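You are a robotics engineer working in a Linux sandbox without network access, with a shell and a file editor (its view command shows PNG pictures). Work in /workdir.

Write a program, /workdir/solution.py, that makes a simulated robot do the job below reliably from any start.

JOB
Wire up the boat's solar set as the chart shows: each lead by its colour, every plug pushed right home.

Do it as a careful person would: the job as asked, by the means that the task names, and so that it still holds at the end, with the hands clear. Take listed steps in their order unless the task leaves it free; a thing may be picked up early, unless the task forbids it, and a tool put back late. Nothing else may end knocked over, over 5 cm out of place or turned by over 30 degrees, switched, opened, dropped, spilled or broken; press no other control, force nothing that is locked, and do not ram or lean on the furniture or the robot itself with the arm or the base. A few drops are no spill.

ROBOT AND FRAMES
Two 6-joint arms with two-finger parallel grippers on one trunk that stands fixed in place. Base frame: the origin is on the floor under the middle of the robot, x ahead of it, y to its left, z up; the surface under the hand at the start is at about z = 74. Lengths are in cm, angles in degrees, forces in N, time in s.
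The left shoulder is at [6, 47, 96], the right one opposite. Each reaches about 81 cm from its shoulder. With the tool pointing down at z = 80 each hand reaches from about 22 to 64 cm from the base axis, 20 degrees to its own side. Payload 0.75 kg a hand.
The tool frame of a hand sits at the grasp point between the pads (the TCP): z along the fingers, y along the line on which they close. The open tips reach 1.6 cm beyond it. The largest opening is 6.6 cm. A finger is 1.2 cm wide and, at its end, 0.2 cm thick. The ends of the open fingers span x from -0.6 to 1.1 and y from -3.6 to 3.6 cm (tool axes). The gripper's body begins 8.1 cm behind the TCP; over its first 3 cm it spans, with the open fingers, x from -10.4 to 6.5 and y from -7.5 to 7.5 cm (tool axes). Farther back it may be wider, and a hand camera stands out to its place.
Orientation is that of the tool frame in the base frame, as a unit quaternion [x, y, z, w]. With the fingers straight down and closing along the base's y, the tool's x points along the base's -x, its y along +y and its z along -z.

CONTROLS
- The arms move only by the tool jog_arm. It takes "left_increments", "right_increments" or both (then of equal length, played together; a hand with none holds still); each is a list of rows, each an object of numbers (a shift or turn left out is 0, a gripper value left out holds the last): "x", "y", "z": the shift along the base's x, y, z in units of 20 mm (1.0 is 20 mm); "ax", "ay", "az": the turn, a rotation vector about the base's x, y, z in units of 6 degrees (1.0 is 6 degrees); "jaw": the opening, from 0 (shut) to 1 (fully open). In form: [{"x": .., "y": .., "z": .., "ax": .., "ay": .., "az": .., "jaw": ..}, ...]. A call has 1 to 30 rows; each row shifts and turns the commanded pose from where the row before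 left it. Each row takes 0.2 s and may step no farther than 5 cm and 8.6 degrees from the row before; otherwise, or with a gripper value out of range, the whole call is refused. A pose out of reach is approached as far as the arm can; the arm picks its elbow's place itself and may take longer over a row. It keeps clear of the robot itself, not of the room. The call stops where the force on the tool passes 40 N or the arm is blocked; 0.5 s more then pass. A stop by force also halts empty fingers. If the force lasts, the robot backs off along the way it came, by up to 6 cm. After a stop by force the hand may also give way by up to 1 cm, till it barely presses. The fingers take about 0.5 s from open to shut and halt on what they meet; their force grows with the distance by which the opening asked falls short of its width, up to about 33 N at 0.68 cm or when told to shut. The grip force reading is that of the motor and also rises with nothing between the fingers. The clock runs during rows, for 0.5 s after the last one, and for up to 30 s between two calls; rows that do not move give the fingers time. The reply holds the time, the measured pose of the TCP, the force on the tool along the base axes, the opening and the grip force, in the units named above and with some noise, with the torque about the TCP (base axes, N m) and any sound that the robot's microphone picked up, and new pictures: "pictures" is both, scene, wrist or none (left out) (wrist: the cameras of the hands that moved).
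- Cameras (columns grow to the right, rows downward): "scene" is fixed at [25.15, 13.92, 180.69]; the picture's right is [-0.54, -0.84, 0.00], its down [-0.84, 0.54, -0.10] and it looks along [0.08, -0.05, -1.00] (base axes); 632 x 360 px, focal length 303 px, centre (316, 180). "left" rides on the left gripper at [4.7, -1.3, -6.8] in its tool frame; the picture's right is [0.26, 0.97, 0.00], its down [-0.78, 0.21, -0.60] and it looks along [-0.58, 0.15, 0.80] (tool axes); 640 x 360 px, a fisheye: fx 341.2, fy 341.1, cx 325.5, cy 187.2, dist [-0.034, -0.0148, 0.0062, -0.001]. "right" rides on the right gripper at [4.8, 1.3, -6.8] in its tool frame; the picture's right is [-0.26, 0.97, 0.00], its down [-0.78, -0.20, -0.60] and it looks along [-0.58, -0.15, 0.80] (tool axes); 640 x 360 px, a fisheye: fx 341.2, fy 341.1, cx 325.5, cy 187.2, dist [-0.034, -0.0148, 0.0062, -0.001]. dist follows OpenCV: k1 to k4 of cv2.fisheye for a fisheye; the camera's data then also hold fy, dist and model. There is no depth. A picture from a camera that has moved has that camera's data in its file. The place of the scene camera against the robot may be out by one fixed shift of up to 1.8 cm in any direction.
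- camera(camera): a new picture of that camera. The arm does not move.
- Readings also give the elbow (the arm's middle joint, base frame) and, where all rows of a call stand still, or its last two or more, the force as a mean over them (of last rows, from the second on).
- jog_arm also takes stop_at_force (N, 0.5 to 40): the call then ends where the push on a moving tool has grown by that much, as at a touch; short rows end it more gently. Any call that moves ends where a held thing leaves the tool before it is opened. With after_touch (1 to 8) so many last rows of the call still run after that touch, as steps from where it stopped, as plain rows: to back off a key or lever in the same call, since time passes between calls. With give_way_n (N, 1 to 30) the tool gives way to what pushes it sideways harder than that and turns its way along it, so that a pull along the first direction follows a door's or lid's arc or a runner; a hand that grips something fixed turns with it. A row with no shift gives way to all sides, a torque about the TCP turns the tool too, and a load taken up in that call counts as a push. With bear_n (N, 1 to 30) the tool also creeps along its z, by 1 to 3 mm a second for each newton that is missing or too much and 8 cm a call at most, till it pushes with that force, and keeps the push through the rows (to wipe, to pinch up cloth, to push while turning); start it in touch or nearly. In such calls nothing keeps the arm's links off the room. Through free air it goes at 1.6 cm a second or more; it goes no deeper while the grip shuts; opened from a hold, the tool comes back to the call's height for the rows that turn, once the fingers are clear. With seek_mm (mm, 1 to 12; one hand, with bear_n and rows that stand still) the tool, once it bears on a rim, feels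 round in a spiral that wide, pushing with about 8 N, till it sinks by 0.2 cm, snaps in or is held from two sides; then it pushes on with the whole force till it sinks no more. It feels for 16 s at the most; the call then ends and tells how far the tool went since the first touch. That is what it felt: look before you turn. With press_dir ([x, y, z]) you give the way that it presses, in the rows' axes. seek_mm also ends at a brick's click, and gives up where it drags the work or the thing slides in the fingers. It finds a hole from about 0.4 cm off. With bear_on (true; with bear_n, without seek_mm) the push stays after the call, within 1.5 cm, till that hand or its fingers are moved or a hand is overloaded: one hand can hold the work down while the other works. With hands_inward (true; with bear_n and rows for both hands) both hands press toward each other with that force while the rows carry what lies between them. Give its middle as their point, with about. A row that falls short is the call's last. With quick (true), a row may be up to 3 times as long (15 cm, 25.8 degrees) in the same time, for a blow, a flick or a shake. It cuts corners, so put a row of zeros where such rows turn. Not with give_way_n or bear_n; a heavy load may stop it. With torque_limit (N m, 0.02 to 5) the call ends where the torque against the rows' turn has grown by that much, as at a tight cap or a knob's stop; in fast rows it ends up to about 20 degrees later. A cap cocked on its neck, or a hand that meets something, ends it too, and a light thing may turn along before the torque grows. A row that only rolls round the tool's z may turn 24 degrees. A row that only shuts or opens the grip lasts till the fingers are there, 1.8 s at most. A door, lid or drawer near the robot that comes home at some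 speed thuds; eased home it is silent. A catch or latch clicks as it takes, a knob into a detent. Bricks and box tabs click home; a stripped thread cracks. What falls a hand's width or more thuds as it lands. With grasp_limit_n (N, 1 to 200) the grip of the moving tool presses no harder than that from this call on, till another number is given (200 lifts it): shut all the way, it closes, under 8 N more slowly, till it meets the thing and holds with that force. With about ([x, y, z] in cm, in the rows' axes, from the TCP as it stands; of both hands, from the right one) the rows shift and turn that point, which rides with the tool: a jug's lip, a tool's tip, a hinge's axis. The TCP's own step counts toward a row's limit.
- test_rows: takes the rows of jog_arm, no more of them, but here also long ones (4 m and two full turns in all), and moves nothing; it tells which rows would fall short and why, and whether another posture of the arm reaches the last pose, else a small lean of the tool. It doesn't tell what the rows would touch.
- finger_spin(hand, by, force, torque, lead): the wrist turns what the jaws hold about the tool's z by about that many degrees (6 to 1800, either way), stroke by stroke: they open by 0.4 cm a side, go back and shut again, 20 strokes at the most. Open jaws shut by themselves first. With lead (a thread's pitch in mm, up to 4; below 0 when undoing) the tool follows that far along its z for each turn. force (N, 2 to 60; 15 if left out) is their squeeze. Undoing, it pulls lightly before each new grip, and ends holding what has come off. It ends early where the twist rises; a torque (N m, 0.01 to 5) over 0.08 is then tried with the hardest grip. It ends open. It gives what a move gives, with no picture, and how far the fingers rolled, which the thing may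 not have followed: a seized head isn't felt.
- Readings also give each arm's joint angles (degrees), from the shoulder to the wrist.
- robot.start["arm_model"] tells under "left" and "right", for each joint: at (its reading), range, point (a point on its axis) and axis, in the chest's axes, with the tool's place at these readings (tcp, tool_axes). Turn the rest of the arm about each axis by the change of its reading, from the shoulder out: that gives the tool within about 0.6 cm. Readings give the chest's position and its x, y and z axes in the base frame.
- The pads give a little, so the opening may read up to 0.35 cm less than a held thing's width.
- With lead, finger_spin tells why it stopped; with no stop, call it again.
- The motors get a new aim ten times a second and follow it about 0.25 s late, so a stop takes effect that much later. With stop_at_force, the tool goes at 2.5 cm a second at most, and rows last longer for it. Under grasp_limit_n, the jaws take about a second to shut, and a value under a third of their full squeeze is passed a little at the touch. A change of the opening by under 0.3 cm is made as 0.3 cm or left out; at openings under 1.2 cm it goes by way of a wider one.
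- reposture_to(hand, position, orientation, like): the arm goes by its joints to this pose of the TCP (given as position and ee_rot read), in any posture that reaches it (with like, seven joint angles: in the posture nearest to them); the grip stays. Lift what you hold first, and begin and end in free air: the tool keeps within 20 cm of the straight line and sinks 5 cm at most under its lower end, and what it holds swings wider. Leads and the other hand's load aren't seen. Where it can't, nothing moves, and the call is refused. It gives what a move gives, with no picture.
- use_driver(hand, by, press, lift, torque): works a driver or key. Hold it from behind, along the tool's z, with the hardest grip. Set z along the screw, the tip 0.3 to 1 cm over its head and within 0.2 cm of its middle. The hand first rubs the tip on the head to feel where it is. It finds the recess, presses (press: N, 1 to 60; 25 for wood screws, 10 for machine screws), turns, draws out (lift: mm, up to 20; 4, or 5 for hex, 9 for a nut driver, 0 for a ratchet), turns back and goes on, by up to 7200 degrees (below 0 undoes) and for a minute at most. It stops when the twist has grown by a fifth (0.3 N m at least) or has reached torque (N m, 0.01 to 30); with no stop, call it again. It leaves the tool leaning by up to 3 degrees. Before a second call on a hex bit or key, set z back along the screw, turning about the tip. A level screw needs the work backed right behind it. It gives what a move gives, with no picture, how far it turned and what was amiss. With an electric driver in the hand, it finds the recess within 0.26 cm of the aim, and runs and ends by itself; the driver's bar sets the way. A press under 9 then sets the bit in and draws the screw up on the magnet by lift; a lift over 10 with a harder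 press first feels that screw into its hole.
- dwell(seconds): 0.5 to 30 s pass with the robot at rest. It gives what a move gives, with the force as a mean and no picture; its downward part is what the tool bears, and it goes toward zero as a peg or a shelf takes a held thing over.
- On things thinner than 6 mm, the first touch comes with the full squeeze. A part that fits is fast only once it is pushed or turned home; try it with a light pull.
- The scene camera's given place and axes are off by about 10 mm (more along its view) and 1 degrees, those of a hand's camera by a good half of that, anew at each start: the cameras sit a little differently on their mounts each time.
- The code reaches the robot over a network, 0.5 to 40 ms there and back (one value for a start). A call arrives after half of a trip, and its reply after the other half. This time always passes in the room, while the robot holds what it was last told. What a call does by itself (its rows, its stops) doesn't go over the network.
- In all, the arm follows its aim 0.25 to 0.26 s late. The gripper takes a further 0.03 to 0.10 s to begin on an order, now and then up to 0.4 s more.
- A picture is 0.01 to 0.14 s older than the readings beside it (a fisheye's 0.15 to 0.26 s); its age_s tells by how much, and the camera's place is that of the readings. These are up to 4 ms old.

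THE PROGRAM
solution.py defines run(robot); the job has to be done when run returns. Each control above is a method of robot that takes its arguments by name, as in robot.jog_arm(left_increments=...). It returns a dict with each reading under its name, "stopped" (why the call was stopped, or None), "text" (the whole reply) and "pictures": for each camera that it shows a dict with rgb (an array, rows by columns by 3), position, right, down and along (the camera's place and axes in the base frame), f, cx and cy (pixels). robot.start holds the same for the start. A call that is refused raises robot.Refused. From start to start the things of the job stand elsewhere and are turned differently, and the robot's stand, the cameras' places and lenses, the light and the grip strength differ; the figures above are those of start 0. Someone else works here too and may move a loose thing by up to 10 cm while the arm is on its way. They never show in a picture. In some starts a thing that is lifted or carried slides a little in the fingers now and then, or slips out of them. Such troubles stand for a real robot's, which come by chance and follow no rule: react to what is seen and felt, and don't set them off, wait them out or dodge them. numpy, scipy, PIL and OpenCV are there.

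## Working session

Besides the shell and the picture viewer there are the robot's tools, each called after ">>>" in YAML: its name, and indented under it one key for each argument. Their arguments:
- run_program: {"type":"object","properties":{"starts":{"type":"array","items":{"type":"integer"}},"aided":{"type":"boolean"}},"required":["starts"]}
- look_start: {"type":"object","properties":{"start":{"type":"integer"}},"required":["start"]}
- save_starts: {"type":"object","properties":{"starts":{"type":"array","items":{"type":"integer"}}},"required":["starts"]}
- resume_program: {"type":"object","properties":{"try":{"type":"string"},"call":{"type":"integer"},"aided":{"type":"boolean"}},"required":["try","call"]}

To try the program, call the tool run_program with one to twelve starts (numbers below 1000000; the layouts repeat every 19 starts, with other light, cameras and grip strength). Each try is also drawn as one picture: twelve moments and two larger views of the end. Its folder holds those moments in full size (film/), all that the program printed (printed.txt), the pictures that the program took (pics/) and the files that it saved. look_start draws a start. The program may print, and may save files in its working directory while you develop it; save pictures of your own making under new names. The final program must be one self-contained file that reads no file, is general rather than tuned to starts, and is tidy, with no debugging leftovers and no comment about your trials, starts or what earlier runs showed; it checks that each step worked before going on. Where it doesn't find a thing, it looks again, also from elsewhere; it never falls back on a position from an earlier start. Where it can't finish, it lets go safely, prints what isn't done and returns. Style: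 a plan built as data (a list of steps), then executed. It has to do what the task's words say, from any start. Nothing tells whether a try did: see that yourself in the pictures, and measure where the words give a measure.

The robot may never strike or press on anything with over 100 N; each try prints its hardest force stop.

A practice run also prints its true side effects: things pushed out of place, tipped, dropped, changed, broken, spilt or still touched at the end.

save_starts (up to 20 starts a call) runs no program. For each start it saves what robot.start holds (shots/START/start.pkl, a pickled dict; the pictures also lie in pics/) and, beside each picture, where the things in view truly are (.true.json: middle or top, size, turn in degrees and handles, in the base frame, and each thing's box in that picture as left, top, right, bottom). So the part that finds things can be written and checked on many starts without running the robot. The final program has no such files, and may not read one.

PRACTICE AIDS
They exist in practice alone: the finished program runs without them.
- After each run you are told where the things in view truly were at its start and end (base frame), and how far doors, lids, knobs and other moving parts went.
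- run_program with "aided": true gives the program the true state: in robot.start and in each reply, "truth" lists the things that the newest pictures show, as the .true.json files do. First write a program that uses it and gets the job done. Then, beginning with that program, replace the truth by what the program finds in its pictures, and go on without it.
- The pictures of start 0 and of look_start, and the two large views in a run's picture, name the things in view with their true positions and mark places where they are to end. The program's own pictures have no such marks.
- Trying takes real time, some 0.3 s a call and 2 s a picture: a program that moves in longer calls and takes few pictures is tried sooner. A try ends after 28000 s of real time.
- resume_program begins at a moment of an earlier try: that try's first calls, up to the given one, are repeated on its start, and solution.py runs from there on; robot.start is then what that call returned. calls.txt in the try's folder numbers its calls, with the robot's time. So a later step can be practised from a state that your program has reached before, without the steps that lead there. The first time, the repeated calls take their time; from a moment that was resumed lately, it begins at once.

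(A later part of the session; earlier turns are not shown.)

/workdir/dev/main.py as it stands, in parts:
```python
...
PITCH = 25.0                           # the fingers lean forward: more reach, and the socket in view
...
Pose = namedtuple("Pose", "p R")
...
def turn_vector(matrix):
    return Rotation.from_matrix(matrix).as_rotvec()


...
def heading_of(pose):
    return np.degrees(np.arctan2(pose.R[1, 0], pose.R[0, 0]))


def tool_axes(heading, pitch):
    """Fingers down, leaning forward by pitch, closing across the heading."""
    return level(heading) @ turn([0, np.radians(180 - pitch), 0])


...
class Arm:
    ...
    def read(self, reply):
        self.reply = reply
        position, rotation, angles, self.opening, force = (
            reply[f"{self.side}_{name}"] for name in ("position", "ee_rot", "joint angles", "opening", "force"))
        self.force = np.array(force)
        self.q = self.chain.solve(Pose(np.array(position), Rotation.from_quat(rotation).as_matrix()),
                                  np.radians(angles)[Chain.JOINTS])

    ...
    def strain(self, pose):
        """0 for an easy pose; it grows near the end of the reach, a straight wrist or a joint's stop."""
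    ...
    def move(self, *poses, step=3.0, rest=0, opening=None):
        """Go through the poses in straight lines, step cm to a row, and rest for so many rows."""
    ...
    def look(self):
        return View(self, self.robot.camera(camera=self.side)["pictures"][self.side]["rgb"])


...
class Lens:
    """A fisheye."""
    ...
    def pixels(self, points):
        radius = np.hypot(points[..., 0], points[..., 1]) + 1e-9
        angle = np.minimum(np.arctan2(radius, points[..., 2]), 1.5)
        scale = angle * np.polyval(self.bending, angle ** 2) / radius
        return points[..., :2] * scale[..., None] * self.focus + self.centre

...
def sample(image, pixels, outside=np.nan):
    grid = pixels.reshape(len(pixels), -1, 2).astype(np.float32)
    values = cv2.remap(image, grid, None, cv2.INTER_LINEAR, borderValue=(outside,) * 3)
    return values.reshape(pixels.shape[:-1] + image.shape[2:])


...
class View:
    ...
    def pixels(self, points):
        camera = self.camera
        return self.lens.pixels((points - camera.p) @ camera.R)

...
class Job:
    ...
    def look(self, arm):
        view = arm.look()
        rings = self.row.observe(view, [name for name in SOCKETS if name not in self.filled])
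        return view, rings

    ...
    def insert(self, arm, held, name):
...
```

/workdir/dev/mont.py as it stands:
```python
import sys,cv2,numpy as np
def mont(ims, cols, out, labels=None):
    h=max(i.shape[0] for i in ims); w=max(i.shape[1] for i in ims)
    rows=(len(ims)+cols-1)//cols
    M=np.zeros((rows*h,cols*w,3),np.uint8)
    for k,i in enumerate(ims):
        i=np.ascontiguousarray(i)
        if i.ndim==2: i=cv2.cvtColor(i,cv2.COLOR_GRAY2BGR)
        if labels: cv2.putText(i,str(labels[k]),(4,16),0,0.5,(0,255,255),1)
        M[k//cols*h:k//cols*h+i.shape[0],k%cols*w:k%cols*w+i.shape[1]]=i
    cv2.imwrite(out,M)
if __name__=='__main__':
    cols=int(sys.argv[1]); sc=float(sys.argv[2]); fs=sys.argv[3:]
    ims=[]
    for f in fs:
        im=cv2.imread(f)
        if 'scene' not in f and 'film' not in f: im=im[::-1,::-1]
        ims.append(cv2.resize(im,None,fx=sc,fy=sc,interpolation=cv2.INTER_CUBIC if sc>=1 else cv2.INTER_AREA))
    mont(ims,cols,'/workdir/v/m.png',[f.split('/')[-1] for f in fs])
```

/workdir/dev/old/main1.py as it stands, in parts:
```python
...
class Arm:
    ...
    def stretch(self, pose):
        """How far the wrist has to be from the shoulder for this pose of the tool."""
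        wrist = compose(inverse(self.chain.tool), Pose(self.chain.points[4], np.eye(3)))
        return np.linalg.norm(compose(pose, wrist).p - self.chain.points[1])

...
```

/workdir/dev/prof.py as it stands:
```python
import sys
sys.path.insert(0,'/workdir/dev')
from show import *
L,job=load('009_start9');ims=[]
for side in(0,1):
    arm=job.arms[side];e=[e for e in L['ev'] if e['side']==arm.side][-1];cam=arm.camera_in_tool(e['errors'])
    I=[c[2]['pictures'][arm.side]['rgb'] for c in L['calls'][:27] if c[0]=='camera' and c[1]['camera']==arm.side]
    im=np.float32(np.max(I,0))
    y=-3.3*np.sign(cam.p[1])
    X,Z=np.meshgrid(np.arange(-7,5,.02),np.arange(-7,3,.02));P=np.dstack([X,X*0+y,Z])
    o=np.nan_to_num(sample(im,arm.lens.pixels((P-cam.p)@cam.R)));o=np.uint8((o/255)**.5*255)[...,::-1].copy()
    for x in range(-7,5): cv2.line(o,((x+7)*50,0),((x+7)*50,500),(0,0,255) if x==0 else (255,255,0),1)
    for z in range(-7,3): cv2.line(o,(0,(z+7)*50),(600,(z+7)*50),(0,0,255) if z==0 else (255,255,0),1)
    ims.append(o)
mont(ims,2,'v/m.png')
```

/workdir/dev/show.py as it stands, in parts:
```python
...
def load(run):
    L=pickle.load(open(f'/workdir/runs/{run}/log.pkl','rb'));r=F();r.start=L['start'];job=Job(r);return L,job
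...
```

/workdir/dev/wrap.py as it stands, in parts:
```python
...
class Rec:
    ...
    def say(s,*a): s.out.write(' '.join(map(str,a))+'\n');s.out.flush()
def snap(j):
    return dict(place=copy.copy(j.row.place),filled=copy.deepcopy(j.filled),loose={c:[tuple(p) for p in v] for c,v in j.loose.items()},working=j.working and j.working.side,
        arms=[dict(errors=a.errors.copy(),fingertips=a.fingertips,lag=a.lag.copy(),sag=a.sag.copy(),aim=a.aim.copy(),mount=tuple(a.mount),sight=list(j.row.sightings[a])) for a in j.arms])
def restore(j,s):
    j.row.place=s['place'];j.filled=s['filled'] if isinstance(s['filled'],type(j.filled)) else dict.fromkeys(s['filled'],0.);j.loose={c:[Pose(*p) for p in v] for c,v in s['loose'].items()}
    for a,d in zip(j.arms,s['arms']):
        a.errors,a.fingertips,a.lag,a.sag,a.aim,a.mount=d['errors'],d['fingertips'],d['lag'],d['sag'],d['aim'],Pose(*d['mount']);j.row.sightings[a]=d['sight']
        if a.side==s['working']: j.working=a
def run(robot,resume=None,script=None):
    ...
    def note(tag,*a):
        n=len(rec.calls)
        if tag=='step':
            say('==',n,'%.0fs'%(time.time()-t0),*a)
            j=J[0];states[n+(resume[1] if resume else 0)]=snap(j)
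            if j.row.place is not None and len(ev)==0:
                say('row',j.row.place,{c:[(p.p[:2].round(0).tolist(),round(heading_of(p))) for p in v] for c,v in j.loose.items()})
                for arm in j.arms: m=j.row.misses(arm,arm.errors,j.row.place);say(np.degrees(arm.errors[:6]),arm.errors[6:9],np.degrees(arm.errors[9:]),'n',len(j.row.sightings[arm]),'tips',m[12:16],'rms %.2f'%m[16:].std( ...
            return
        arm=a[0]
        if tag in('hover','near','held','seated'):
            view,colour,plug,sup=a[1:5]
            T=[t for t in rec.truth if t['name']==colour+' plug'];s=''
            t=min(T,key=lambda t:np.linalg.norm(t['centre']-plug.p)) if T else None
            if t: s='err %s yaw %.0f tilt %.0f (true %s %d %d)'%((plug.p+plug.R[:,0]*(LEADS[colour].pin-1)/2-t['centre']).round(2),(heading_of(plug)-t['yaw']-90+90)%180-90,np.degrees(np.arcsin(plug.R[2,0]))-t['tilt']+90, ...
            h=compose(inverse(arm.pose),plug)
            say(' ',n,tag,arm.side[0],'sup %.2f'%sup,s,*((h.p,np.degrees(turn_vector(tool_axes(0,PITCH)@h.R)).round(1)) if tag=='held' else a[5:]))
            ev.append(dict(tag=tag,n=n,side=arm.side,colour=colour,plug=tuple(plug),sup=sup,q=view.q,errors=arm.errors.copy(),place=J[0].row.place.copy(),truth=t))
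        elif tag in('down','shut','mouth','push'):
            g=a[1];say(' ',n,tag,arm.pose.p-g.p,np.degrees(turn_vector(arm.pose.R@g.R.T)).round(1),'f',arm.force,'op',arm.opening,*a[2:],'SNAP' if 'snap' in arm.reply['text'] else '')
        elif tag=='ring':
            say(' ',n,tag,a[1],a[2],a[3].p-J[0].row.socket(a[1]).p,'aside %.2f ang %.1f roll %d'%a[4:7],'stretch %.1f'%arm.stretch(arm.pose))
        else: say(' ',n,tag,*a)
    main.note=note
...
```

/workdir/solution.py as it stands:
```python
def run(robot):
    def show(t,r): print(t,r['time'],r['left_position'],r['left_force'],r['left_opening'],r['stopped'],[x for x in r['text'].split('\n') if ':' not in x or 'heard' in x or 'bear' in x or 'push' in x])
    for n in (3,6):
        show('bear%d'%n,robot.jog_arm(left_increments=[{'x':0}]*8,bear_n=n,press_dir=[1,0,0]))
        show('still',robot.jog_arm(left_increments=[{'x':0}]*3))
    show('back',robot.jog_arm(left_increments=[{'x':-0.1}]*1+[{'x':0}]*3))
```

```bash
cd /workdir && python3 - <<'E'
s=open('dev/wrap.py').read()
s=s.replace("if tag in('hover','near','held','seated'):","if tag=='grip':\n            c,g,d=a[2];say(' ',n,'grip',a[1].p[:2].round(1),round(heading_of(a[1])),g.arm.side[0],g[1:],'direct' if d else 'RELAY','%.1f'%c)\n        elif tag in('hover','near','held','seated','miss'):")
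s=s.replace("(h.p,np.degrees(turn_vector(tool_axes(0,PITCH)@h.R)).round(1))","(h.p,np.degrees(turn_vector(tool_axes(0,0)@h.R)).round(1))")
s=s.replace("'stretch %.1f'%arm.stretch(arm.pose)","'strain %.1f'%arm.strain(arm.pose)")
s=s.replace("else: say(' ',n,tag,*a)","else: say(' ',n,tag,arm.side[0],*a[1:])")
s=s.replace("if j.row.place is not None and len(ev)==0:","if j.row.place is not None and len(states)==1:")
s=s.replace("aim=a.aim.copy(),","aim=a.aim.copy(),shut=a.shut,")
s=s.replace("        if a.side==s['working']","        a.shut=d.get('shut',False)\n        if a.side==s['working']")
open('dev/wrap.py','w').write(s)
E
echo "import sys; sys.path.insert(0,'/workdir/dev'); from wrap import run" > solution.py
```

```text
(no output)
```

>>> run_program:
  starts: [4,5,15,13]
  aided: true

```text
start 4: the program ran to its end; ended at 556 s after 510 calls; force stops 0; side effects: none; picture: runs/013_start4/film.png
truly, at the start (base frame, cm): yellow lead middle [31.1, 36.1, 74.3]; yellow plug middle [43.1, 36.3, 74.7], turned -106.0 degrees; yellow plug middle [41.1, 29.4, 74.7], turned -106.0 degrees; red lead middle [33.1, 20.8, 74.3]; red plug middle [45.1, 21.1, 74.7], turned -106.0 degrees; red plug middle [43.1, 14.2, 74.7], turned -106.0 degrees; green lead middle [26.3, 9.8, 74.3]; green plug middle [38.1, 7.6, 74.7], turned -118.0 degrees; green plug middle [34.7, 1.3, 74.8], turned -119.0 degrees; blue lead middle [32.9, -2.1, 74.3]; blue plug middle [44.6, -4.6, 74.7], turned -119.0 degrees; blue plug middle [41.1, -10.9, 74.7], turned -119.0 degrees; grey lead middle [26.7, -34.1, 74.3]; grey plug middle [39.4, -31.7, 74.7], turned -96.0 degrees; grey plug middle [38.7, -38.9, 74.7], turned -96.0 degrees
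truly, at the end (base frame, cm): yellow lead middle [37.9, 24.4, 76.2]; yellow plug middle [48.5, 35.5, 78.5], turned -90.0 degrees; yellow plug middle [48.5, 13.5, 78.5], turned -90.0 degrees; red lead middle [37.5, 16.0, 76.0]; red plug middle [48.5, 24.2, 78.5], turned -90.0 degrees; red plug middle [48.5, 8.0, 78.5], turned -90.0 degrees; green lead middle [37.3, -4.9, 76.2]; green plug middle [48.5, 2.4, 78.5], turned -90.0 degrees; green plug middle [48.5, -11.8, 78.6], turned -90.0 degrees; blue lead middle [37.5, -11.8, 76.1]; blue plug middle [48.5, -3.1, 78.5], turned -90.0 degrees; blue plug middle [48.5, -20.8, 78.5], turned -91.0 degrees; grey lead middle [37.3, -31.1, 76.1]; grey plug middle [49.5, -26.4, 78.5], turned -91.0 degrees; grey plug middle [49.5, -36.5, 78.5], turned -90.0 degrees
calls 510 filled 10 row [49.87  5.58  0.44]

start 5: the program ran to its end; ended at 608 s after 573 calls; force stops 0; side effects: none; picture: runs/013_start5/film.png
truly, at the start (base frame, cm): yellow lead middle [26.9, 32.2, 74.5]; yellow plug middle [36.0, 39.9, 74.7], turned -70.0 degrees; yellow plug middle [38.9, 33.4, 74.8], turned -68.0 degrees; red lead middle [28.4, 26.7, 74.3]; red plug middle [40.5, 26.4, 74.7], turned -107.0 degrees; red plug middle [38.1, 19.6, 74.7], turned -109.0 degrees; green lead middle [32.2, 11.6, 74.3]; green plug middle [43.8, 8.7, 74.7], turned -122.0 degrees; green plug middle [40.0, 2.5, 74.7], turned -122.0 degrees; blue lead middle [29.1, -4.3, 74.3]; blue plug middle [41.1, -4.6, 74.7], turned -109.0 degrees; blue plug middle [38.8, -11.4, 74.7], turned -109.0 degrees; grey lead middle [28.7, -18.4, 74.3]; grey plug middle [41.7, -17.7, 74.7], turned -103.0 degrees; grey plug middle [40.1, -24.7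, 74.7], turned -103.0 degrees
truly, at the end (base frame, cm): yellow lead middle [37.9, 29.4, 76.2]; yellow plug middle [48.5, 40.5, 78.5], turned -90.0 degrees; yellow plug middle [48.5, 18.5, 78.5], turned -90.0 degrees; red lead middle [37.5, 21.0, 76.0]; red plug middle [48.5, 29.2, 78.5], turned -90.0 degrees; red plug middle [48.5, 13.0, 78.5], turned -90.0 degrees; green lead middle [37.3, 0.1, 76.1]; green plug middle [48.5, 7.4, 78.5], turned -90.0 degrees; green plug middle [48.5, -6.8, 78.5], turned -90.0 degrees; blue lead middle [37.6, -7.3, 76.0]; blue plug middle [48.5, 1.9, 78.5], turned -90.0 degrees; blue plug middle [48.5, -15.8, 78.5], turned -90.0 degrees; grey lead middle [37.3, -26.7, 76.2]; grey plug middle [49.5, -21.4, 78.5], turned -90.0 degrees; grey plug middle [49.5, -31.5, 78.5], turned -90.0 degrees
348 red plug to battery pack OUT: the plug does not click in
calls 573 filled 10 row [50.08  9.75 -0.95]

start 15: the program ran to its end; ended at 563 s after 498 calls; force stops 0; side effects: none; picture: runs/013_start15/film.png
truly, at the start (base frame, cm): yellow lead middle [35.2, 38.0, 74.3]; yellow plug middle [45.2, 44.7, 74.7], turned -74.0 degrees; yellow plug middle [47.2, 37.7, 74.7], turned -74.0 degrees; red lead middle [34.0, 22.5, 74.3]; red plug middle [41.9, 31.5, 74.7], turned -59.0 degrees; red plug middle [45.7, 25.3, 74.7], turned -59.0 degrees; green lead middle [35.6, 4.4, 74.4]; green plug middle [48.1, 8.3, 74.7], turned -84.0 degrees; green plug middle [46.0, -0.7, 74.7], turned -98.0 degrees; blue lead middle [36.5, -7.2, 74.3]; blue plug middle [46.4, -2.8, 74.7], turned -89.0 degrees; blue plug middle [49.4, -10.4, 74.7], turned -91.0 degrees; grey lead middle [31.6, -34.2, 74.3]; grey plug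 middle [41.0, -25.2, 74.7], turned -62.0 degrees; grey plug middle [44.4, -31.6, 74.7], turned -62.0 degrees
truly, at the end (base frame, cm): yellow lead middle [42.9, 29.3, 76.2]; yellow plug middle [53.5, 40.5, 78.5], turned -89.0 degrees; yellow plug middle [53.5, 18.5, 78.5], turned -90.0 degrees; red lead middle [42.5, 20.9, 76.0]; red plug middle [53.5, 29.2, 78.5], turned -90.0 degrees; red plug middle [53.5, 13.0, 78.5], turned -90.0 degrees; green lead middle [42.4, 0.1, 76.1]; green plug middle [53.5, 7.4, 78.5], turned -90.0 degrees; green plug middle [53.5, -6.8, 78.5], turned -90.0 degrees; blue lead middle [42.6, -6.6, 76.0]; blue plug middle [53.5, 1.9, 78.5], turned -90.0 degrees; blue plug middle [53.5, -15.8, 78.5], turned -90.0 degrees; grey lead middle [42.3, -26.2, 76.1]; grey plug middle [54.5, -21.4, 78.5], turned -90.0 degrees; grey plug middle [54.5, -31.5, 78.5], turned -90.0 degrees
calls 498 filled 10 row [55.28 10.29  0.2 ]

start 13: the program ran to its end; ended at 590 s after 512 calls; force stops 0; side effects: none; picture: runs/013_start13/film.png
truly, at the start (base frame, cm): yellow lead middle [25.1, 19.4, 74.4]; yellow plug middle [33.2, 28.4, 74.7], turned -61.0 degrees; yellow plug middle [36.7, 22.2, 74.8], turned -60.0 degrees; red lead middle [26.5, 13.7, 74.5]; red plug middle [38.0, 17.3, 74.7], turned -89.0 degrees; red plug middle [38.1, 10.2, 74.8], turned -90.0 degrees; green lead middle [30.0, 3.2, 74.3]; green plug middle [41.7, 0.3, 74.7], turned -121.0 degrees; green plug middle [38.0, -5.8, 74.7], turned -121.0 degrees; blue lead middle [30.5, -25.9, 74.4]; blue plug middle [41.8, -22.3, 74.7], turned -87.0 degrees; blue plug middle [42.1, -29.5, 74.7], turned -89.0 degrees; grey lead middle [29.7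, -33.8, 74.4]; grey plug middle [43.3, -36.7, 74.7], turned -114.0 degrees; grey plug middle [38.6, -41.3, 74.7], turned -112.0 degrees
truly, at the end (base frame, cm): yellow lead middle [38.0, 19.4, 76.0]; yellow plug middle [48.5, 30.5, 78.5], turned -90.0 degrees; yellow plug middle [48.5, 8.5, 78.5], turned -90.0 degrees; red lead middle [37.4, 11.2, 76.1]; red plug middle [48.5, 19.2, 78.5], turned -90.0 degrees; red plug middle [48.5, 3.0, 78.5], turned -90.0 degrees; green lead middle [37.4, -9.9, 76.1]; green plug middle [48.5, -2.6, 78.5], turned -90.0 degrees; green plug middle [48.5, -16.8, 78.5], turned -90.0 degrees; blue lead middle [37.6, -18.0, 76.3]; blue plug middle [48.5, -8.1, 78.5], turned -90.0 degrees; blue plug middle [48.5, -25.8, 78.5], turned -90.0 degrees; grey lead middle [37.9, -33.7, 76.3]; grey plug middle [49.5, -31.4, 78.5], turned -90.0 degrees; grey plug middle [49.5, -41.5, 78.5], turned -90.0 degrees
calls 512 filled 10 row [49.88  0.35  0.2 ]
```

```bash
cd /workdir && for s in 4 5 15 13; do sed -n 2,4p runs/013_start$s/notes.txt | cut -c1-170 | tail -2; grep -E "!!|miss|search|lay|PRINT" runs/013_start$s/notes.txt | cut -c1-200; done; sed -n '/connect \[.battery/,/connect \[.contr/p' runs/013_start5/notes.txt | cut -c1-170 | head -90
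```

```text
[-0.97 -0.19  0.06  1.21  1.55  3.81] [-0.32  0.42  1.02] [-0.08  0.01  0.46] n 27 tips [-0.12 -0.24  0.1   0.19] rms 0.34
[ 0.59 -0.03  0.05 -0.03 -1.31 -3.78] [-0.48 -0.27  0.57] [-0.6  -0.39  0.28] n 23 tips [ 0.05 -0.16 -0.08  0.14] rms 0.42
  143 miss r sup 0.00 err [-0.23  0.76  0.03] yaw -23 tilt -0 (true [44.8, -4.9, 74.7] -6 0)
  179 search r [ 34.99 -13.5   90.  ] 1
  182 search r [ 23.99 -13.61  90.  ] 1
  185 search r [34.87 -2.5  90.  ] 2
  221 miss l sup 0.00 err [-1.13  1.3   0.04] yaw -72 tilt -0 (true [39.0, 6.7, 74.7] 45 0)
  358 miss l sup 0.00 err [-0.97  0.65  0.03] yaw -58 tilt -0 (true [43.3, 35.4, 74.7] 43 0)
[-0.32 -0.25 -0.01  2.77 -1.01 -1.24] [-0.54  0.06  0.17] [ 0.2  -0.08  0.54] n 24 tips [-0.22 -0.21 -0.09  0.13] rms 0.56
[-2.28  0.45 -0.34  4.47  3.   -1.3 ] [-0.27 -0.44  0.54] [ 0.53 -1.21 -0.05] n 21 tips [ 0.02 -0.09  0.15 -0.16] rms 0.57
  69 miss r sup 0.00 err [ 7.26 -1.59  0.03] yaw -11 tilt -0 (true [41.9, -17.6, 74.7] 19 0)
  72 search r [ 34.45 -19.88  90.  ] 1
  142 miss r sup 0.00 err [-0.53  0.31  0.  ] yaw -27 tilt -1 (true [41.3, -5.0, 74.7] 8 0)
  210 miss l sup 0.00 err [-0.33  0.64  0.01] yaw -52 tilt -0 (true [44.1, 7.9, 74.7] 20 0)
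PRINT 348 red plug to battery pack OUT: the plug does not click in
  348 lay l [43.51 28.86 74.74]
  357 miss l sup 0.00 err [ 0.11 -0.44  0.04] yaw -29 tilt 0 (true [43.4, 29.3, 74.7] 28 0)
  422 miss l sup 0.00 err [-0.09  0.05  0.04] yaw -37 tilt -0 (true [36.6, 39.5, 74.7] 57 0)
[ 1.11  0.31 -0.25 -2.82 -1.38  1.47] [-0.8  0.1  0.3] [-0.5   0.31 -0.42] n 25 tips [-0.02  0.08  0.03 -0.09] rms 0.17
[-0.21 -0.11 -0.19  0.87 -0.75  5.11] [-0.55  0.04 -0.37] [ 0.23  0.11 -0.07] n 20 tips [-0.09  0.13  0.1  -0.12] rms 0.21
  69 miss r sup 0.00 err [-0.7   0.62  0.05] yaw 48 tilt 0 (true [45.3, -32.2, 74.7] -20 0)
  344 miss l sup 0.00 err [0.06 0.94 0.02] yaw -41 tilt -0 (true [45.5, 43.8, 74.7] 58 0)
[-0.1  -0.27  0.14 -0.01  0.72 -1.02] [ 1.59 -0.74 -0.62] [-0.38  0.26 -0.13] n 37 tips [-0.46 -0.12  0.31  0.02] rms 0.42
[ 0.07 -0.15  0.16  0.95 -0.56 -0.71] [ 0.5   0.01 -0.41] [-0.16 -0.79 -0.13] n 31 tips [ 0.1  -0.04 -0.02 -0.08] rms 0.27
  63 miss l sup 0.00 err [-0.7   0.73  0.01] yaw -61 tilt -0 (true [42.2, -0.3, 74.7] 30 0)
  169 miss l sup 0.00 err [ 3.14 -6.14  0.03] yaw -2 tilt -0 (true [33.2, 28.4, 74.7] 31 0)
  205 miss l sup 0.00 err [-0.63  0.04  0.03] yaw -27 tilt -0 (true [33.7, 28.4, 74.7] 59 0)
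  310 miss r sup 0.00 err [-2.08  0.   -0.16] yaw 25 tilt 10 (true [45.4, -36.5, 74.9] -50 -10)
== 273 754s connect ['battery pack OUT']
  273 grip [40.4 25.7] -19 l (11, 0, 0) direct 1.0
  276 hover l sup 1.00 err [ 0.37 -0.37  0.02] yaw -0 tilt -0 (true [40.7, 26.4, 74.7] -20 0)
  281 near l sup 1.00 err [ 0.41 -0.33 -0.01] yaw 0 tilt -0 (true [40.7, 26.4, 74.7] -20 0)
  285 down [-0.01  0.03 -0.02] [ 0.1  0.  -0.3] f [-2.7  3.   0.7] op 2.3 
  286 shut [ 0.1  -0.06 -0.01] [-0.  -0.3 -0.2] f [-1.3  2.   1.1] op 1.4 
  291 held l sup 0.92 err [ 0.39 -0.42 -0.02] yaw -0 tilt -0 (true [45.5, 29.3, 78.5] -1 0) [0.66 0.05 1.14] [ 0.2 11.  -0.3]
  291 ring battery pack OUT True [-0.   -0.01 -0.09] aside 0.11 ang 0.2 roll 0 strain 0.0
  295 mouth [ 0.04 -0.06 -0.03] [ 0.1 -0.1 -0.1] f [-4.5  1.4  0.2] op 1.38 
  296 push [-1.04  0.06  0.07] [ 0.2  0.1 -0.2] f [-6.9  2.   2.1] op 1.38 0 
  297 push [-0.88  0.04  0.06] [ 0.1  0.2 -0.1] f [-7.2  0.6  1. ] op 1.38 4 
  298 push [-0.83  0.04  0.05] [ 0.3  0.1 -0.2] f [-10.9   1.8   1.5] op 1.38 4 
  299 push [-0.7   0.02  0.06] [0.3 0.2 0. ] f [-13.8   2.9   1.6] op 1.38 8 
  300 push [-0.65  0.02  0.06] [0.3 0.3 0.1] f [-15.8   3.3   2.5] op 1.38 8 
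  301 push [-0.65  0.01  0.05] [0.3 0.4 0.3] f [-23.5   3.2   1. ] op 1.38 12 
  302 push [-0.65  0.01  0.05] [0.3 0.4 0.3] f [-28.    4.6   0.1] op 1.38 16 
  306 held l sup 0.90 err [ 0.44 -0.47 -0.11] yaw -1 tilt 0 (true [45.4, 29.2, 78.5] 0 0) [0.65 0.05 1.15] [ 0.3 11.  -0.1]
  306 ring battery pack OUT True [-0.   -0.   -0.05] aside 0.09 ang 0.7 roll 0 strain 0.0
  310 mouth [-0.01 -0.09 -0.05] [ 0.1 -0.1  0.1] f [-3.4  0.7  0.6] op 1.38 
  311 push [-1.03  0.03 -0.01] [-0.2  0.3 -0.1] f [-6.4  1.7  2.1] op 1.38 0 
  312 push [-0.96  0.06 -0.02] [-0.1  0.5 -0.1] f [-7.5  1.3  3.6] op 1.38 0 
  313 push [-0.8   0.05  0.02] [-0.2  0.4  0. ] f [-10.4   2.7   1.6] op 1.38 4 
  314 push [-0.77  0.05  0.02] [-0.2  0.6  0. ] f [-12.1   3.3   3.2] op 1.38 4 
  315 push [-0.67  0.03 -0.  ] [-0.1  0.6  0.4] f [-15.3   1.7   1.8] op 1.38 8 
  316 push [-0.66  0.02 -0.  ] [-0.1  0.6  0.4] f [-21.7   1.5   2.4] op 1.38 12 
  317 push [-0.65  0.01 -0.01] [-0.1  0.7  0.5] f [-30.4   5.1   0.8] op 1.38 16 
  321 held l sup 0.94 err [ 0.46 -0.46 -0.08] yaw -1 tilt 0 (true [45.3, 29.2, 78.5] 0 0) [0.65 0.05 1.16] [ 0.4 10.9  0. ]
  321 ring battery pack OUT True [ 0.    0.01 -0.1 ] aside 0.18 ang 0.6 roll 0 strain 0.0
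  325 mouth [ 0.09 -0.06  0.02] [-0.2 -0.2 -0.1] f [-3.8  0.8  0.4] op 1.38 
  326 push [-1.03  0.03 -0.09] [ 0.2  0.4 -0. ] f [-5.2  1.9 -0.3] op 1.38 0 
  327 push [-0.87  0.02 -0.07] [ 0.1  0.7 -0. ] f [-7.8  0.3 -0.1] op 1.38 4 
  328 push [-0.82  0.04 -0.09] [0.1 0.6 0.1] f [-10.7   2.8   0.4] op 1.38 4 
  329 push [-0.7   0.03 -0.1 ] [ 0.1  0.8 -0. ] f [-15.8   1.9   0.7] op 1.38 8 
  330 push [-0.68  0.03 -0.11] [0.1 0.8 0.1] f [-18.1   3.6   2.5] op 1.38 8 
  331 push [-0.67  0.02 -0.11] [0.  0.9 0.5] f [-21.7   3.4   1.5] op 1.4 12 
  332 push [-0.66  0.01 -0.11] [0.  0.9 0.5] f [-23.3   2.1   1.7] op 1.38 16 
  336 held l sup 0.94 err [ 0.49 -0.4  -0.06] yaw -0 tilt 1 (true [45.4, 29.2, 78.6] -1 -1) [0.65 0.05 1.17] [ 0.5 11.  -0. ]
  336 ring battery pack OUT True [-0.   -0.   -0.08] aside 0.34 ang 0.3 roll 0 strain 0.0
  340 mouth [-0.01  0.03 -0.01] [ 0.1 -0.1 -0.1] f [-4.4  1.9  0.6] op 1.38 
  341 push [-1.   -0.05  0.02] [-0.1  0.2 -0.2] f [-6.6  2.3  1.1] op 1.38 0 
  342 push [-1.   -0.05  0.02] [ 0.   0.4 -0.2] f [-7.2  1.7  1.3] op 1.38 0 
  343 push [-0.98 -0.05  0.01] [ 0.3  0.6 -0.3] f [-13.    2.9   3.3] op 1.38 4 
  344 push [-0.97 -0.05  0.02] [ 0.2  0.7 -0.5] f [-16.5   3.9   3.7] op 1.38 8 
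  345 push [-0.97 -0.05  0.  ] [ 0.3  0.7 -0.4] f [-20.1   3.1   2.9] op 1.38 12 
  346 push [-0.96 -0.06  0.01] [ 0.2  0.7 -0.5] f [-23.9   3.5   3.2] op 1.38 16 
PRINT 348 red plug to battery pack OUT: the plug does not click in
  348 lay l [43.51 28.86 74.74]
  354 grip [43.5 28.9] -1 l (18, 0, 0) direct 0.9
  357 miss l sup 0.00 err [ 0.11 -0.44  0.04] yaw -29 tilt 0 (true [43.4, 29.3, 74.7] 28 0)
  357 grip [43.8 28.9] 27 l (18, 0, 0) direct 0.5
  359 hover l sup 1.00 err [ 0.45 -0.4   0.02] yaw -0 tilt -0 (true [43.4, 29.3, 74.7] 28 0)
  364 near l sup 0.98 err [ 0.45 -0.43  0.01] yaw 0 tilt -0 (true [43.4, 29.3, 74.7] 28 0)
  368 down [ 0.04  0.07 -0.01] [ 0.3 -0.2 -0.1] f [-3.3  1.2  2. ] op 2.3 
  369 shut [0.15 0.07 0.02] [ 0.1 -0.5  0.1] f [-2.   1.6  1.1] op 1.4 
  373 held l sup 0.96 err [ 0.49 -0.38 -0.08] yaw -1 tilt -1 (true [45.2, 29.2, 78.5] 1 1) [0.65 0.04 1.16] [ 0.2 17.8  0.8]
  373 ring battery pack OUT True [ 0.    0.01 -0.03] aside 0.03 ang 1.0 roll 0 strain 0.0
  377 mouth [-0.02  0.09  0.01] [-0.1  0.1  0.2] f [-4.1  1.6  1.9] op 1.4 
  378 push [-1.    0.02 -0.03] [-0.1  0.2  0.3] f [-4.5  1.1  1.3] op 1.4 0 
  379 push [-0.89 -0.   -0.04] [-0.   0.3  0.2] f [-6.8  3.4  2.2] op 1.4 0 
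  380 push [-0.7   0.01 -0.03] [0.2 0.2 0.1] f [-8.4  1.3  2.6] op 1.4 4 
  381 push [-0.68  0.01 -0.03] [0.2 0.2 0.1] f [-9.5  2.7  4. ] op 1.4 4 
  382 push [-0.57  0.02 -0.04] [0.2 0.3 0. ] f [-13.6   2.1   1. ] op 1.4 8 
  383 push [-0.47  0.02 -0.05] [0.3 0.3 0. ] f [-17.8   2.    2. ] op 1.4 12 
  384 push [-0.05  0.01 -0.04] [ 0.4 -0.2 -0.3] f [-14.5   1.   -3.6] op 1.4 16 SNAP
== 387 1023s connect ['controller PANEL']
```

```bash
cd /workdir && python3 dev/show.py 2 013_start5 276 291 373 12 && cat dev/prof.py && ls runs/013_start5/film
```

```text
Traceback (most recent call last):
  File "/workdir/dev/show.py", line 23, in <module>
    else: ims.append(list(L['calls'][n-1][2]['pictures'].values())[0]['rgb'][::-1,::-1,::-1])
                     ~~~~~~~~~~~~~~~~~~~~~~~~~~~~~~~~~~~~~~~~~~~~~^^^
IndexError: list index out of range
```

View /workdir/v/m.png

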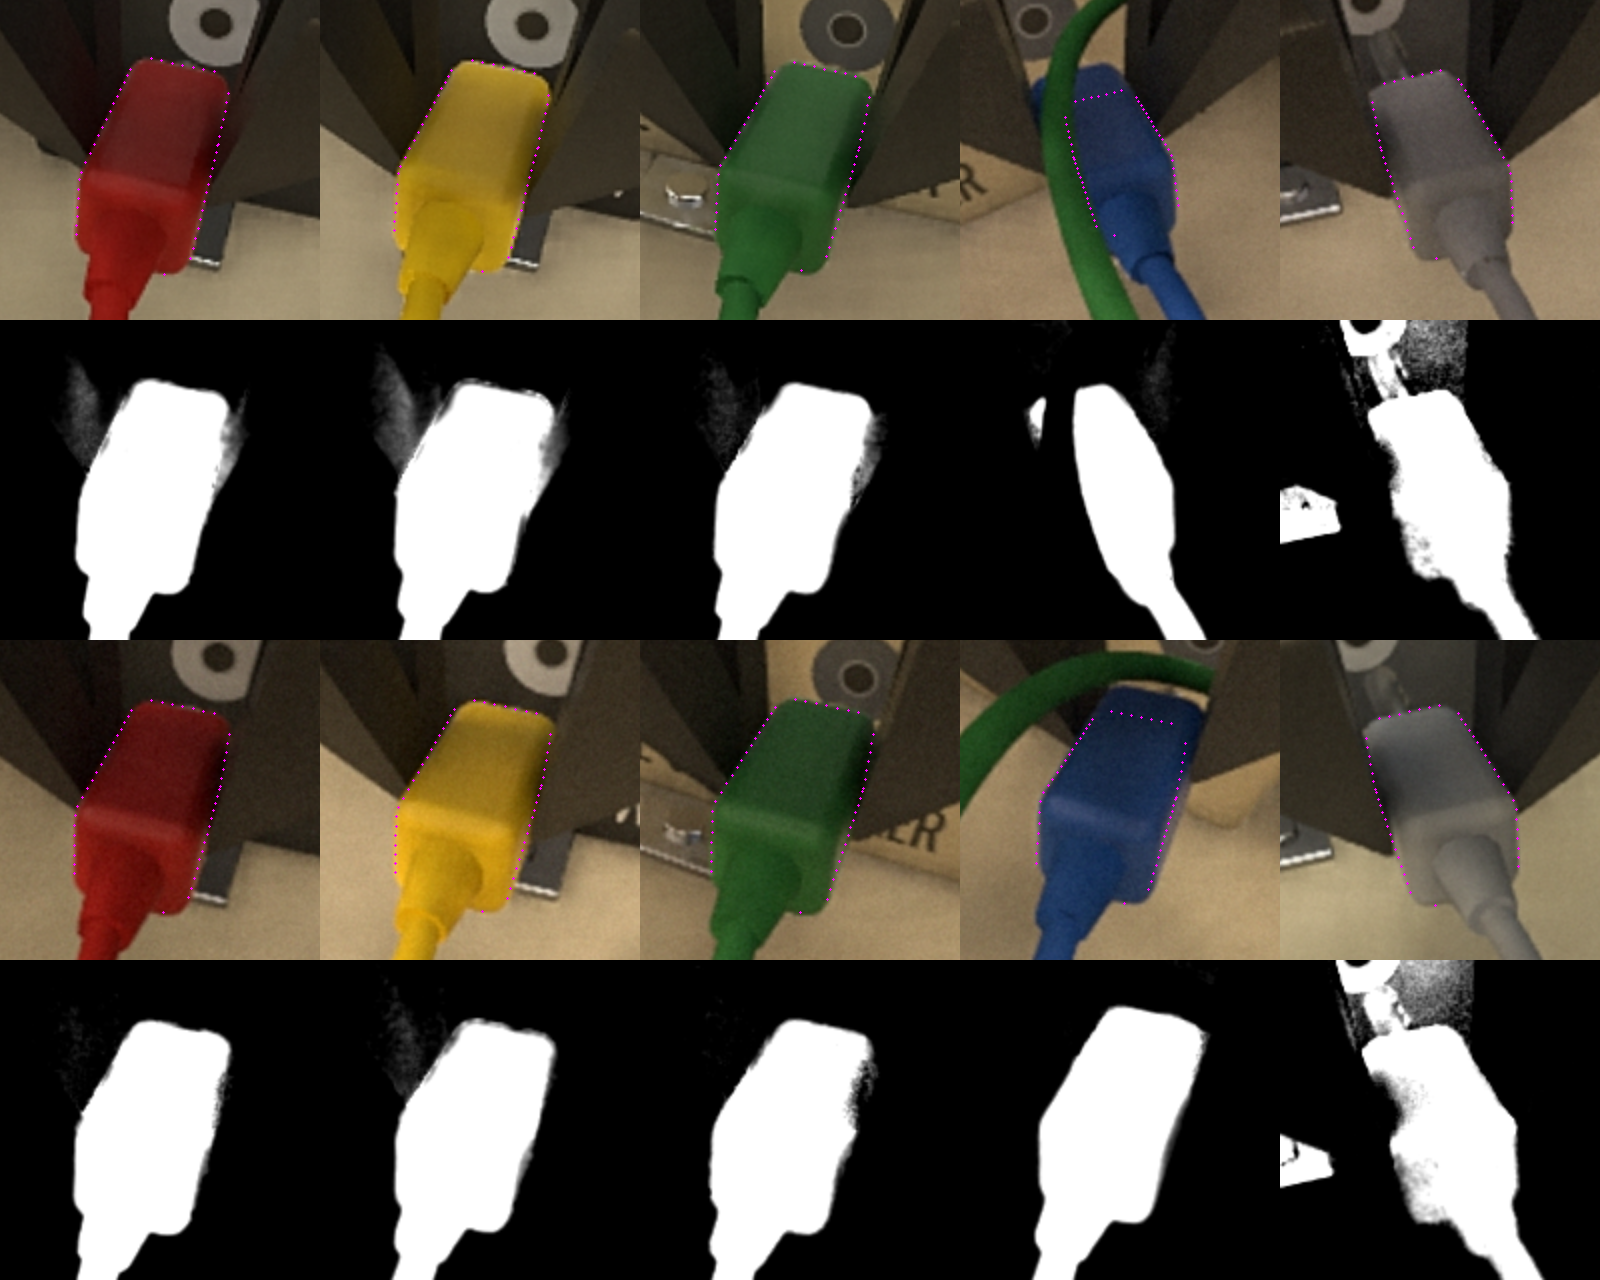

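```bash
cd /workdir && cat > solution.py <<'E'
import sys; sys.path.insert(0,'/workdir/dev')
import wrap,pickle
from main import *
def script(job):
    l,r=job.arms;out=[]
    r.move(Pose(np.array([40,-15,94.]),tool_axes(60,30)))
    for x,y,z,h in((47,8,88,90),(44,12,87,80)):
        r.move(Pose(np.array([x,y,z]),tool_axes(h,45)),rest=3);v=r.look();out.append((v.rgb,tuple(v.camera)))
    l.read(r.reply);pickle.dump((out,tuple(l.pose),r.lens.__dict__),open('side.pkl','wb'))
def run(robot): wrap.run(robot,('013_start5',273),script)
E
```

```text
(no output)
```

>>> resume_program:
  try: "013_start5"
  call: 302

```text
start 5: the program ran to its end; ended at 335 s after 7 calls; force stops 0; side effects: board red lead a is still touched; picture: runs/014_start5/film.png
truly, at the start (base frame, cm): yellow lead middle [26.9, 32.2, 74.5]; yellow plug middle [36.0, 39.9, 74.7], turned -70.0 degrees; yellow plug middle [38.9, 33.4, 74.8], turned -68.0 degrees; red lead middle [28.4, 26.7, 74.3]; red plug middle [40.5, 26.4, 74.7], turned -107.0 degrees; red plug middle [38.1, 19.6, 74.7], turned -109.0 degrees; green lead middle [32.2, 11.6, 74.3]; green plug middle [43.8, 8.7, 74.7], turned -122.0 degrees; green plug middle [40.0, 2.5, 74.7], turned -122.0 degrees; blue lead middle [29.1, -4.3, 74.3]; blue plug middle [41.1, -4.6, 74.7], turned -109.0 degrees; blue plug middle [38.8, -11.4, 74.7], turned -109.0 degrees; grey lead middle [28.7, -18.4, 74.3]; grey plug middle [41.7, -17.7, 74.7], turned -103.0 degrees; grey plug middle [40.1, -24.7, 74.7], turned -103.0 degrees
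truly, at the end (base frame, cm): yellow lead middle [26.6, 32.5, 74.3]; yellow plug middle [36.0, 39.9, 74.7], turned -70.0 degrees; yellow plug middle [38.6, 33.3, 74.7], turned -71.0 degrees; red lead middle [37.1, 21.0, 76.1]; red plug middle [47.9, 29.2, 78.5], turned -91.0 degrees; red plug middle [48.5, 13.1, 78.5], turned -91.0 degrees; green lead middle [37.3, 0.2, 76.1]; green plug middle [48.5, 7.4, 78.5], turned -91.0 degrees; green plug middle [48.5, -6.8, 78.5], turned -90.0 degrees; blue lead middle [37.5, -7.3, 76.0]; blue plug middle [48.5, -15.8, 78.5], turned -90.0 degrees; grey lead middle [37.2, -26.7, 76.1]; grey plug middle [49.4, -21.4, 78.5], turned -90.0 degrees; grey plug middle [49.5, -31.5, 78.5], turned -90.0 degrees; wiring chart middle [81.7, 10.9, 87.3], turned -88.0 degrees
calls 7 filled 7 row [50.16  9.75 -1.16]
```

```bash
cd /workdir && cat > dev/side.py <<'E'
import sys
sys.path.insert(0,'/workdir/dev')
from show import *
out,tool,ld=pickle.load(open('runs/014_start5/side.pkl','rb'));lens=Lens.__new__(Lens);lens.__dict__=ld;tool=Pose(*tool);ims=[]
S=32
for rgb,cam in out:
    cam=Pose(*cam);xs=38+np.arange(24*S)/S;zs=96-np.arange(23*S)/S
    P=np.stack(np.broadcast_arrays(xs[None],tool.p[1]-0.9,zs[:,None]),-1)
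    im=np.uint8(255*(np.nan_to_num(sample(rgb,lens.pixels((P-cam.p)@cam.R)))/255).clip(0,1)**0.55)[...,::-1].copy()
    f=lambda p:(int((p[0]-38)*S),int((96-p[2])*S))
    for x in range(-10,7,2):
        for z in range(-12,3,2): cv2.circle(im,f(tool.p+tool.R@[x,0,z]),2 if x or z else 4,(255,0,255),-1)
    cv2.line(im,f((50.4,0,96)),f((50.4,0,73)),(0,255,0),1);ims.append(im)
mont(ims,2,'v/m.png')
E
python3 dev/side.py
```

```text
(no output)
```

View /workdir/v/m.png

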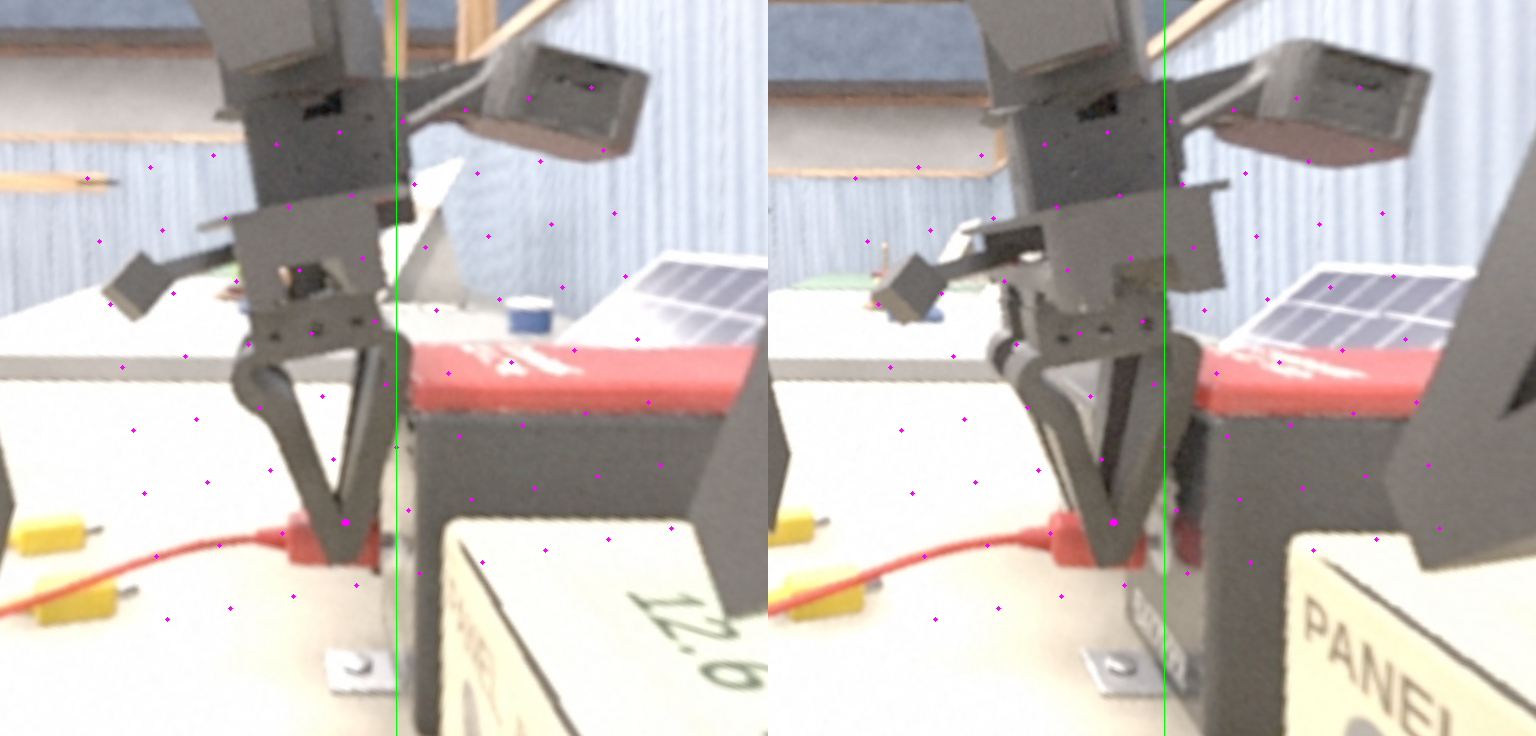

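```bash
cd /workdir && sed -n 2p runs/013_start5/notes.txt | cut -c1-400; sed -n 2p runs/013_start4/notes.txt | cut -c1-400;  grep -E -v " (push|mouth|down|shut|ring) " runs/013_start5/notes.txt | sed -n 5,16p | cut -c1-150; grep -E "^  (16[3-9]|17[0-9]|3[01][0-9]) " runs/013_start13/notes.txt | grep -v push | cut -c1-150; python3 dev/show.py 2 013_start5 31 69 72 013_start13 169 310 312
python3 - <<'E'
import pickle,numpy as np
for run,x0,c in(('004_start0',50.28,10),('004_start9',55.23,10)):
    B=pickle.load(open(f'runs/{run}/ba.pkl','rb'));D=pickle.load(open(f'runs/{run}/tracks.pkl','rb'));X=B['X'][:len(D['tracks'])]-[x0,c,0]
    for nm,a,b in(('solar',24,42),('ff',-36,-22),('trans',-50,-37)):
        s=X[(X[:,1]>a)&(X[:,1]<b)&(X[:,0]<20)&(X[:,0]>-1)]
        print(run,nm,[(z,np.sort(s[(s[:,2]>z)&(s[:,2]<z+2),0])[:2].round(1).tolist()) for z in range(82,94,2)])
E
```

```text
row [49.94  9.79 -0.69] {'yellow': [([36.0, 39.0], 20), ([39.0, 33.0], 21)], 'red': [([38.0, 19.0], -20), ([40.0, 26.0], -19)], 'green': [([40.0, 2.0], -32), ([44.0, 8.0], -32)], 'blue': [([41.0, -5.0], -18), ([39.0, -12.0], -19)], 'grey': [([39.0, -25.0], -13), ([40.0, -18.0], -15)]}
row [49.73  5.6   0.6 ] {'yellow': [([40.0, 29.0], -18), ([42.0, 36.0], -15)], 'red': [([43.0, 14.0], -15), ([45.0, 21.0], -14)], 'green': [([38.0, 8.0], -27)], 'blue': [([41.0, -11.0], -29), ([45.0, -4.0], -28)], 'grey': [([38.0, -39.0], -5), ([39.0, -31.0], -6)]}
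  27 grip [ 38.6 -24.7] -13 r (11, 0, 0) direct 1.0
  29 hover r sup 1.00 err [-0.67 -0.04  0.03] yaw -1 tilt -0 (true [40.1, -24.7, 74.7] -13 0)
  34 near r sup 0.94 err [-0.65 -0.03 -0.01] yaw -1 tilt -0 (true [40.1, -24.7, 74.7] -13 0)
  44 held r sup 0.72 err [-0.81 -0.16 -0.14] yaw 0 tilt -1 (true [44.5, -31.6, 78.6] -1 1) [0.6  0.02 1.13] [-0.3 11.  -0.3]
== 66 186s connect ['fish finder SONAR']
  66 grip [ 48.2 -19.3] 8 r (18, 0, 0) direct 0.5
  69 miss r sup 0.00 err [ 7.26 -1.59  0.03] yaw -11 tilt -0 (true [41.9, -17.6, 74.7] 19 0)
  72 search r [ 34.45 -19.88  90.  ] 1
  72 grip [ 40.4 -18.1] 18 r (18, 0, 0) direct 0.8
  74 hover r sup 1.00 err [-0.42 -0.22  0.02] yaw -2 tilt -0 (true [41.9, -17.6, 74.7] 19 0)
  79 near r sup 0.98 err [-0.44 -0.21 -0.01] yaw -2 tilt -1 (true [41.9, -17.6, 74.7] 19 0)
  88 held r sup 0.72 err [-0.52 -0.14 -0.12] yaw -2 tilt -0 (true [44.2, -21.6, 78.4] 1 0) [ 0.58 -0.02  1.16] [-0.5 18.   0.2]
  166 grip [36.3 22.3] 29 l (25.0, 0, 0) direct 0.0
  169 miss l sup 0.00 err [ 3.14 -6.14  0.03] yaw -2 tilt -0 (true [33.2, 28.4, 74.7] 31 0)
  169 grip [41.5 28.3] 46 l (25.0, 0, 0) direct 0.0
  172 hover l sup 1.00 err [-0.24  0.12 -0.08] yaw 1 tilt 3 (true [41.6, 28.2, 74.8] 47 -3)
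  177 near l sup 1.00 err [-0.17  0.16 -0.08] yaw -1 tilt 2 (true [41.6, 28.2, 74.8] 47 -3)
  307 grip [ 42.4 -36.1] -25 r (18, 0, 0) direct 0.8
  310 miss r sup 0.00 err [-2.08  0.   -0.16] yaw 25 tilt 10 (true [45.4, -36.5, 74.9] -50 -10)
  310 grip [ 44.9 -35.7] -53 r (18, 0, 0) direct 0.5
  313 hover r sup 1.00 err [ 0.08  0.05 -0.17] yaw 1 tilt 10 (true [45.4, -36.5, 74.9] -50 -10)
  318 near r sup 0.70 err [ 0.09  0.11 -0.14] yaw 2 tilt 10 (true [45.4, -36.5, 74.9] -50 -10)
004_start0 solar [(82, []), (84, []), (86, []), (88, [7.9]), (90, []), (92, [])]
004_start0 ff [(82, [9.0, 9.8]), (84, [9.2, 9.6]), (86, [10.5, 10.7]), (88, [11.5, 11.5]), (90, []), (92, [])]
004_start0 trans [(82, []), (84, []), (86, [7.1]), (88, []), (90, []), (92, [])]
004_start9 solar [(82, []), (84, [17.4]), (86, []), (88, []), (90, []), (92, [])]
004_start9 ff [(82, [9.1, 9.2]), (84, [9.8, 10.0]), (86, [2.7, 10.5]), (88, [11.4, 11.5]), (90, []), (92, [])]
004_start9 trans [(82, []), (84, []), (86, []), (88, []), (90, []), (92, [])]Traceback (most recent call last):
  File "/workdir/dev/show.py", line 23, in <module>
    else: ims.append(list(L['calls'][n-1][2]['pictures'].values())[0]['rgb'][::-1,::-1,::-1])
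                     ~~~~~~~~~~~~~~~~~~~~~~~~~~~~~~~~~~~~~~~~~~~~~^^^
IndexError: list index out of range
```

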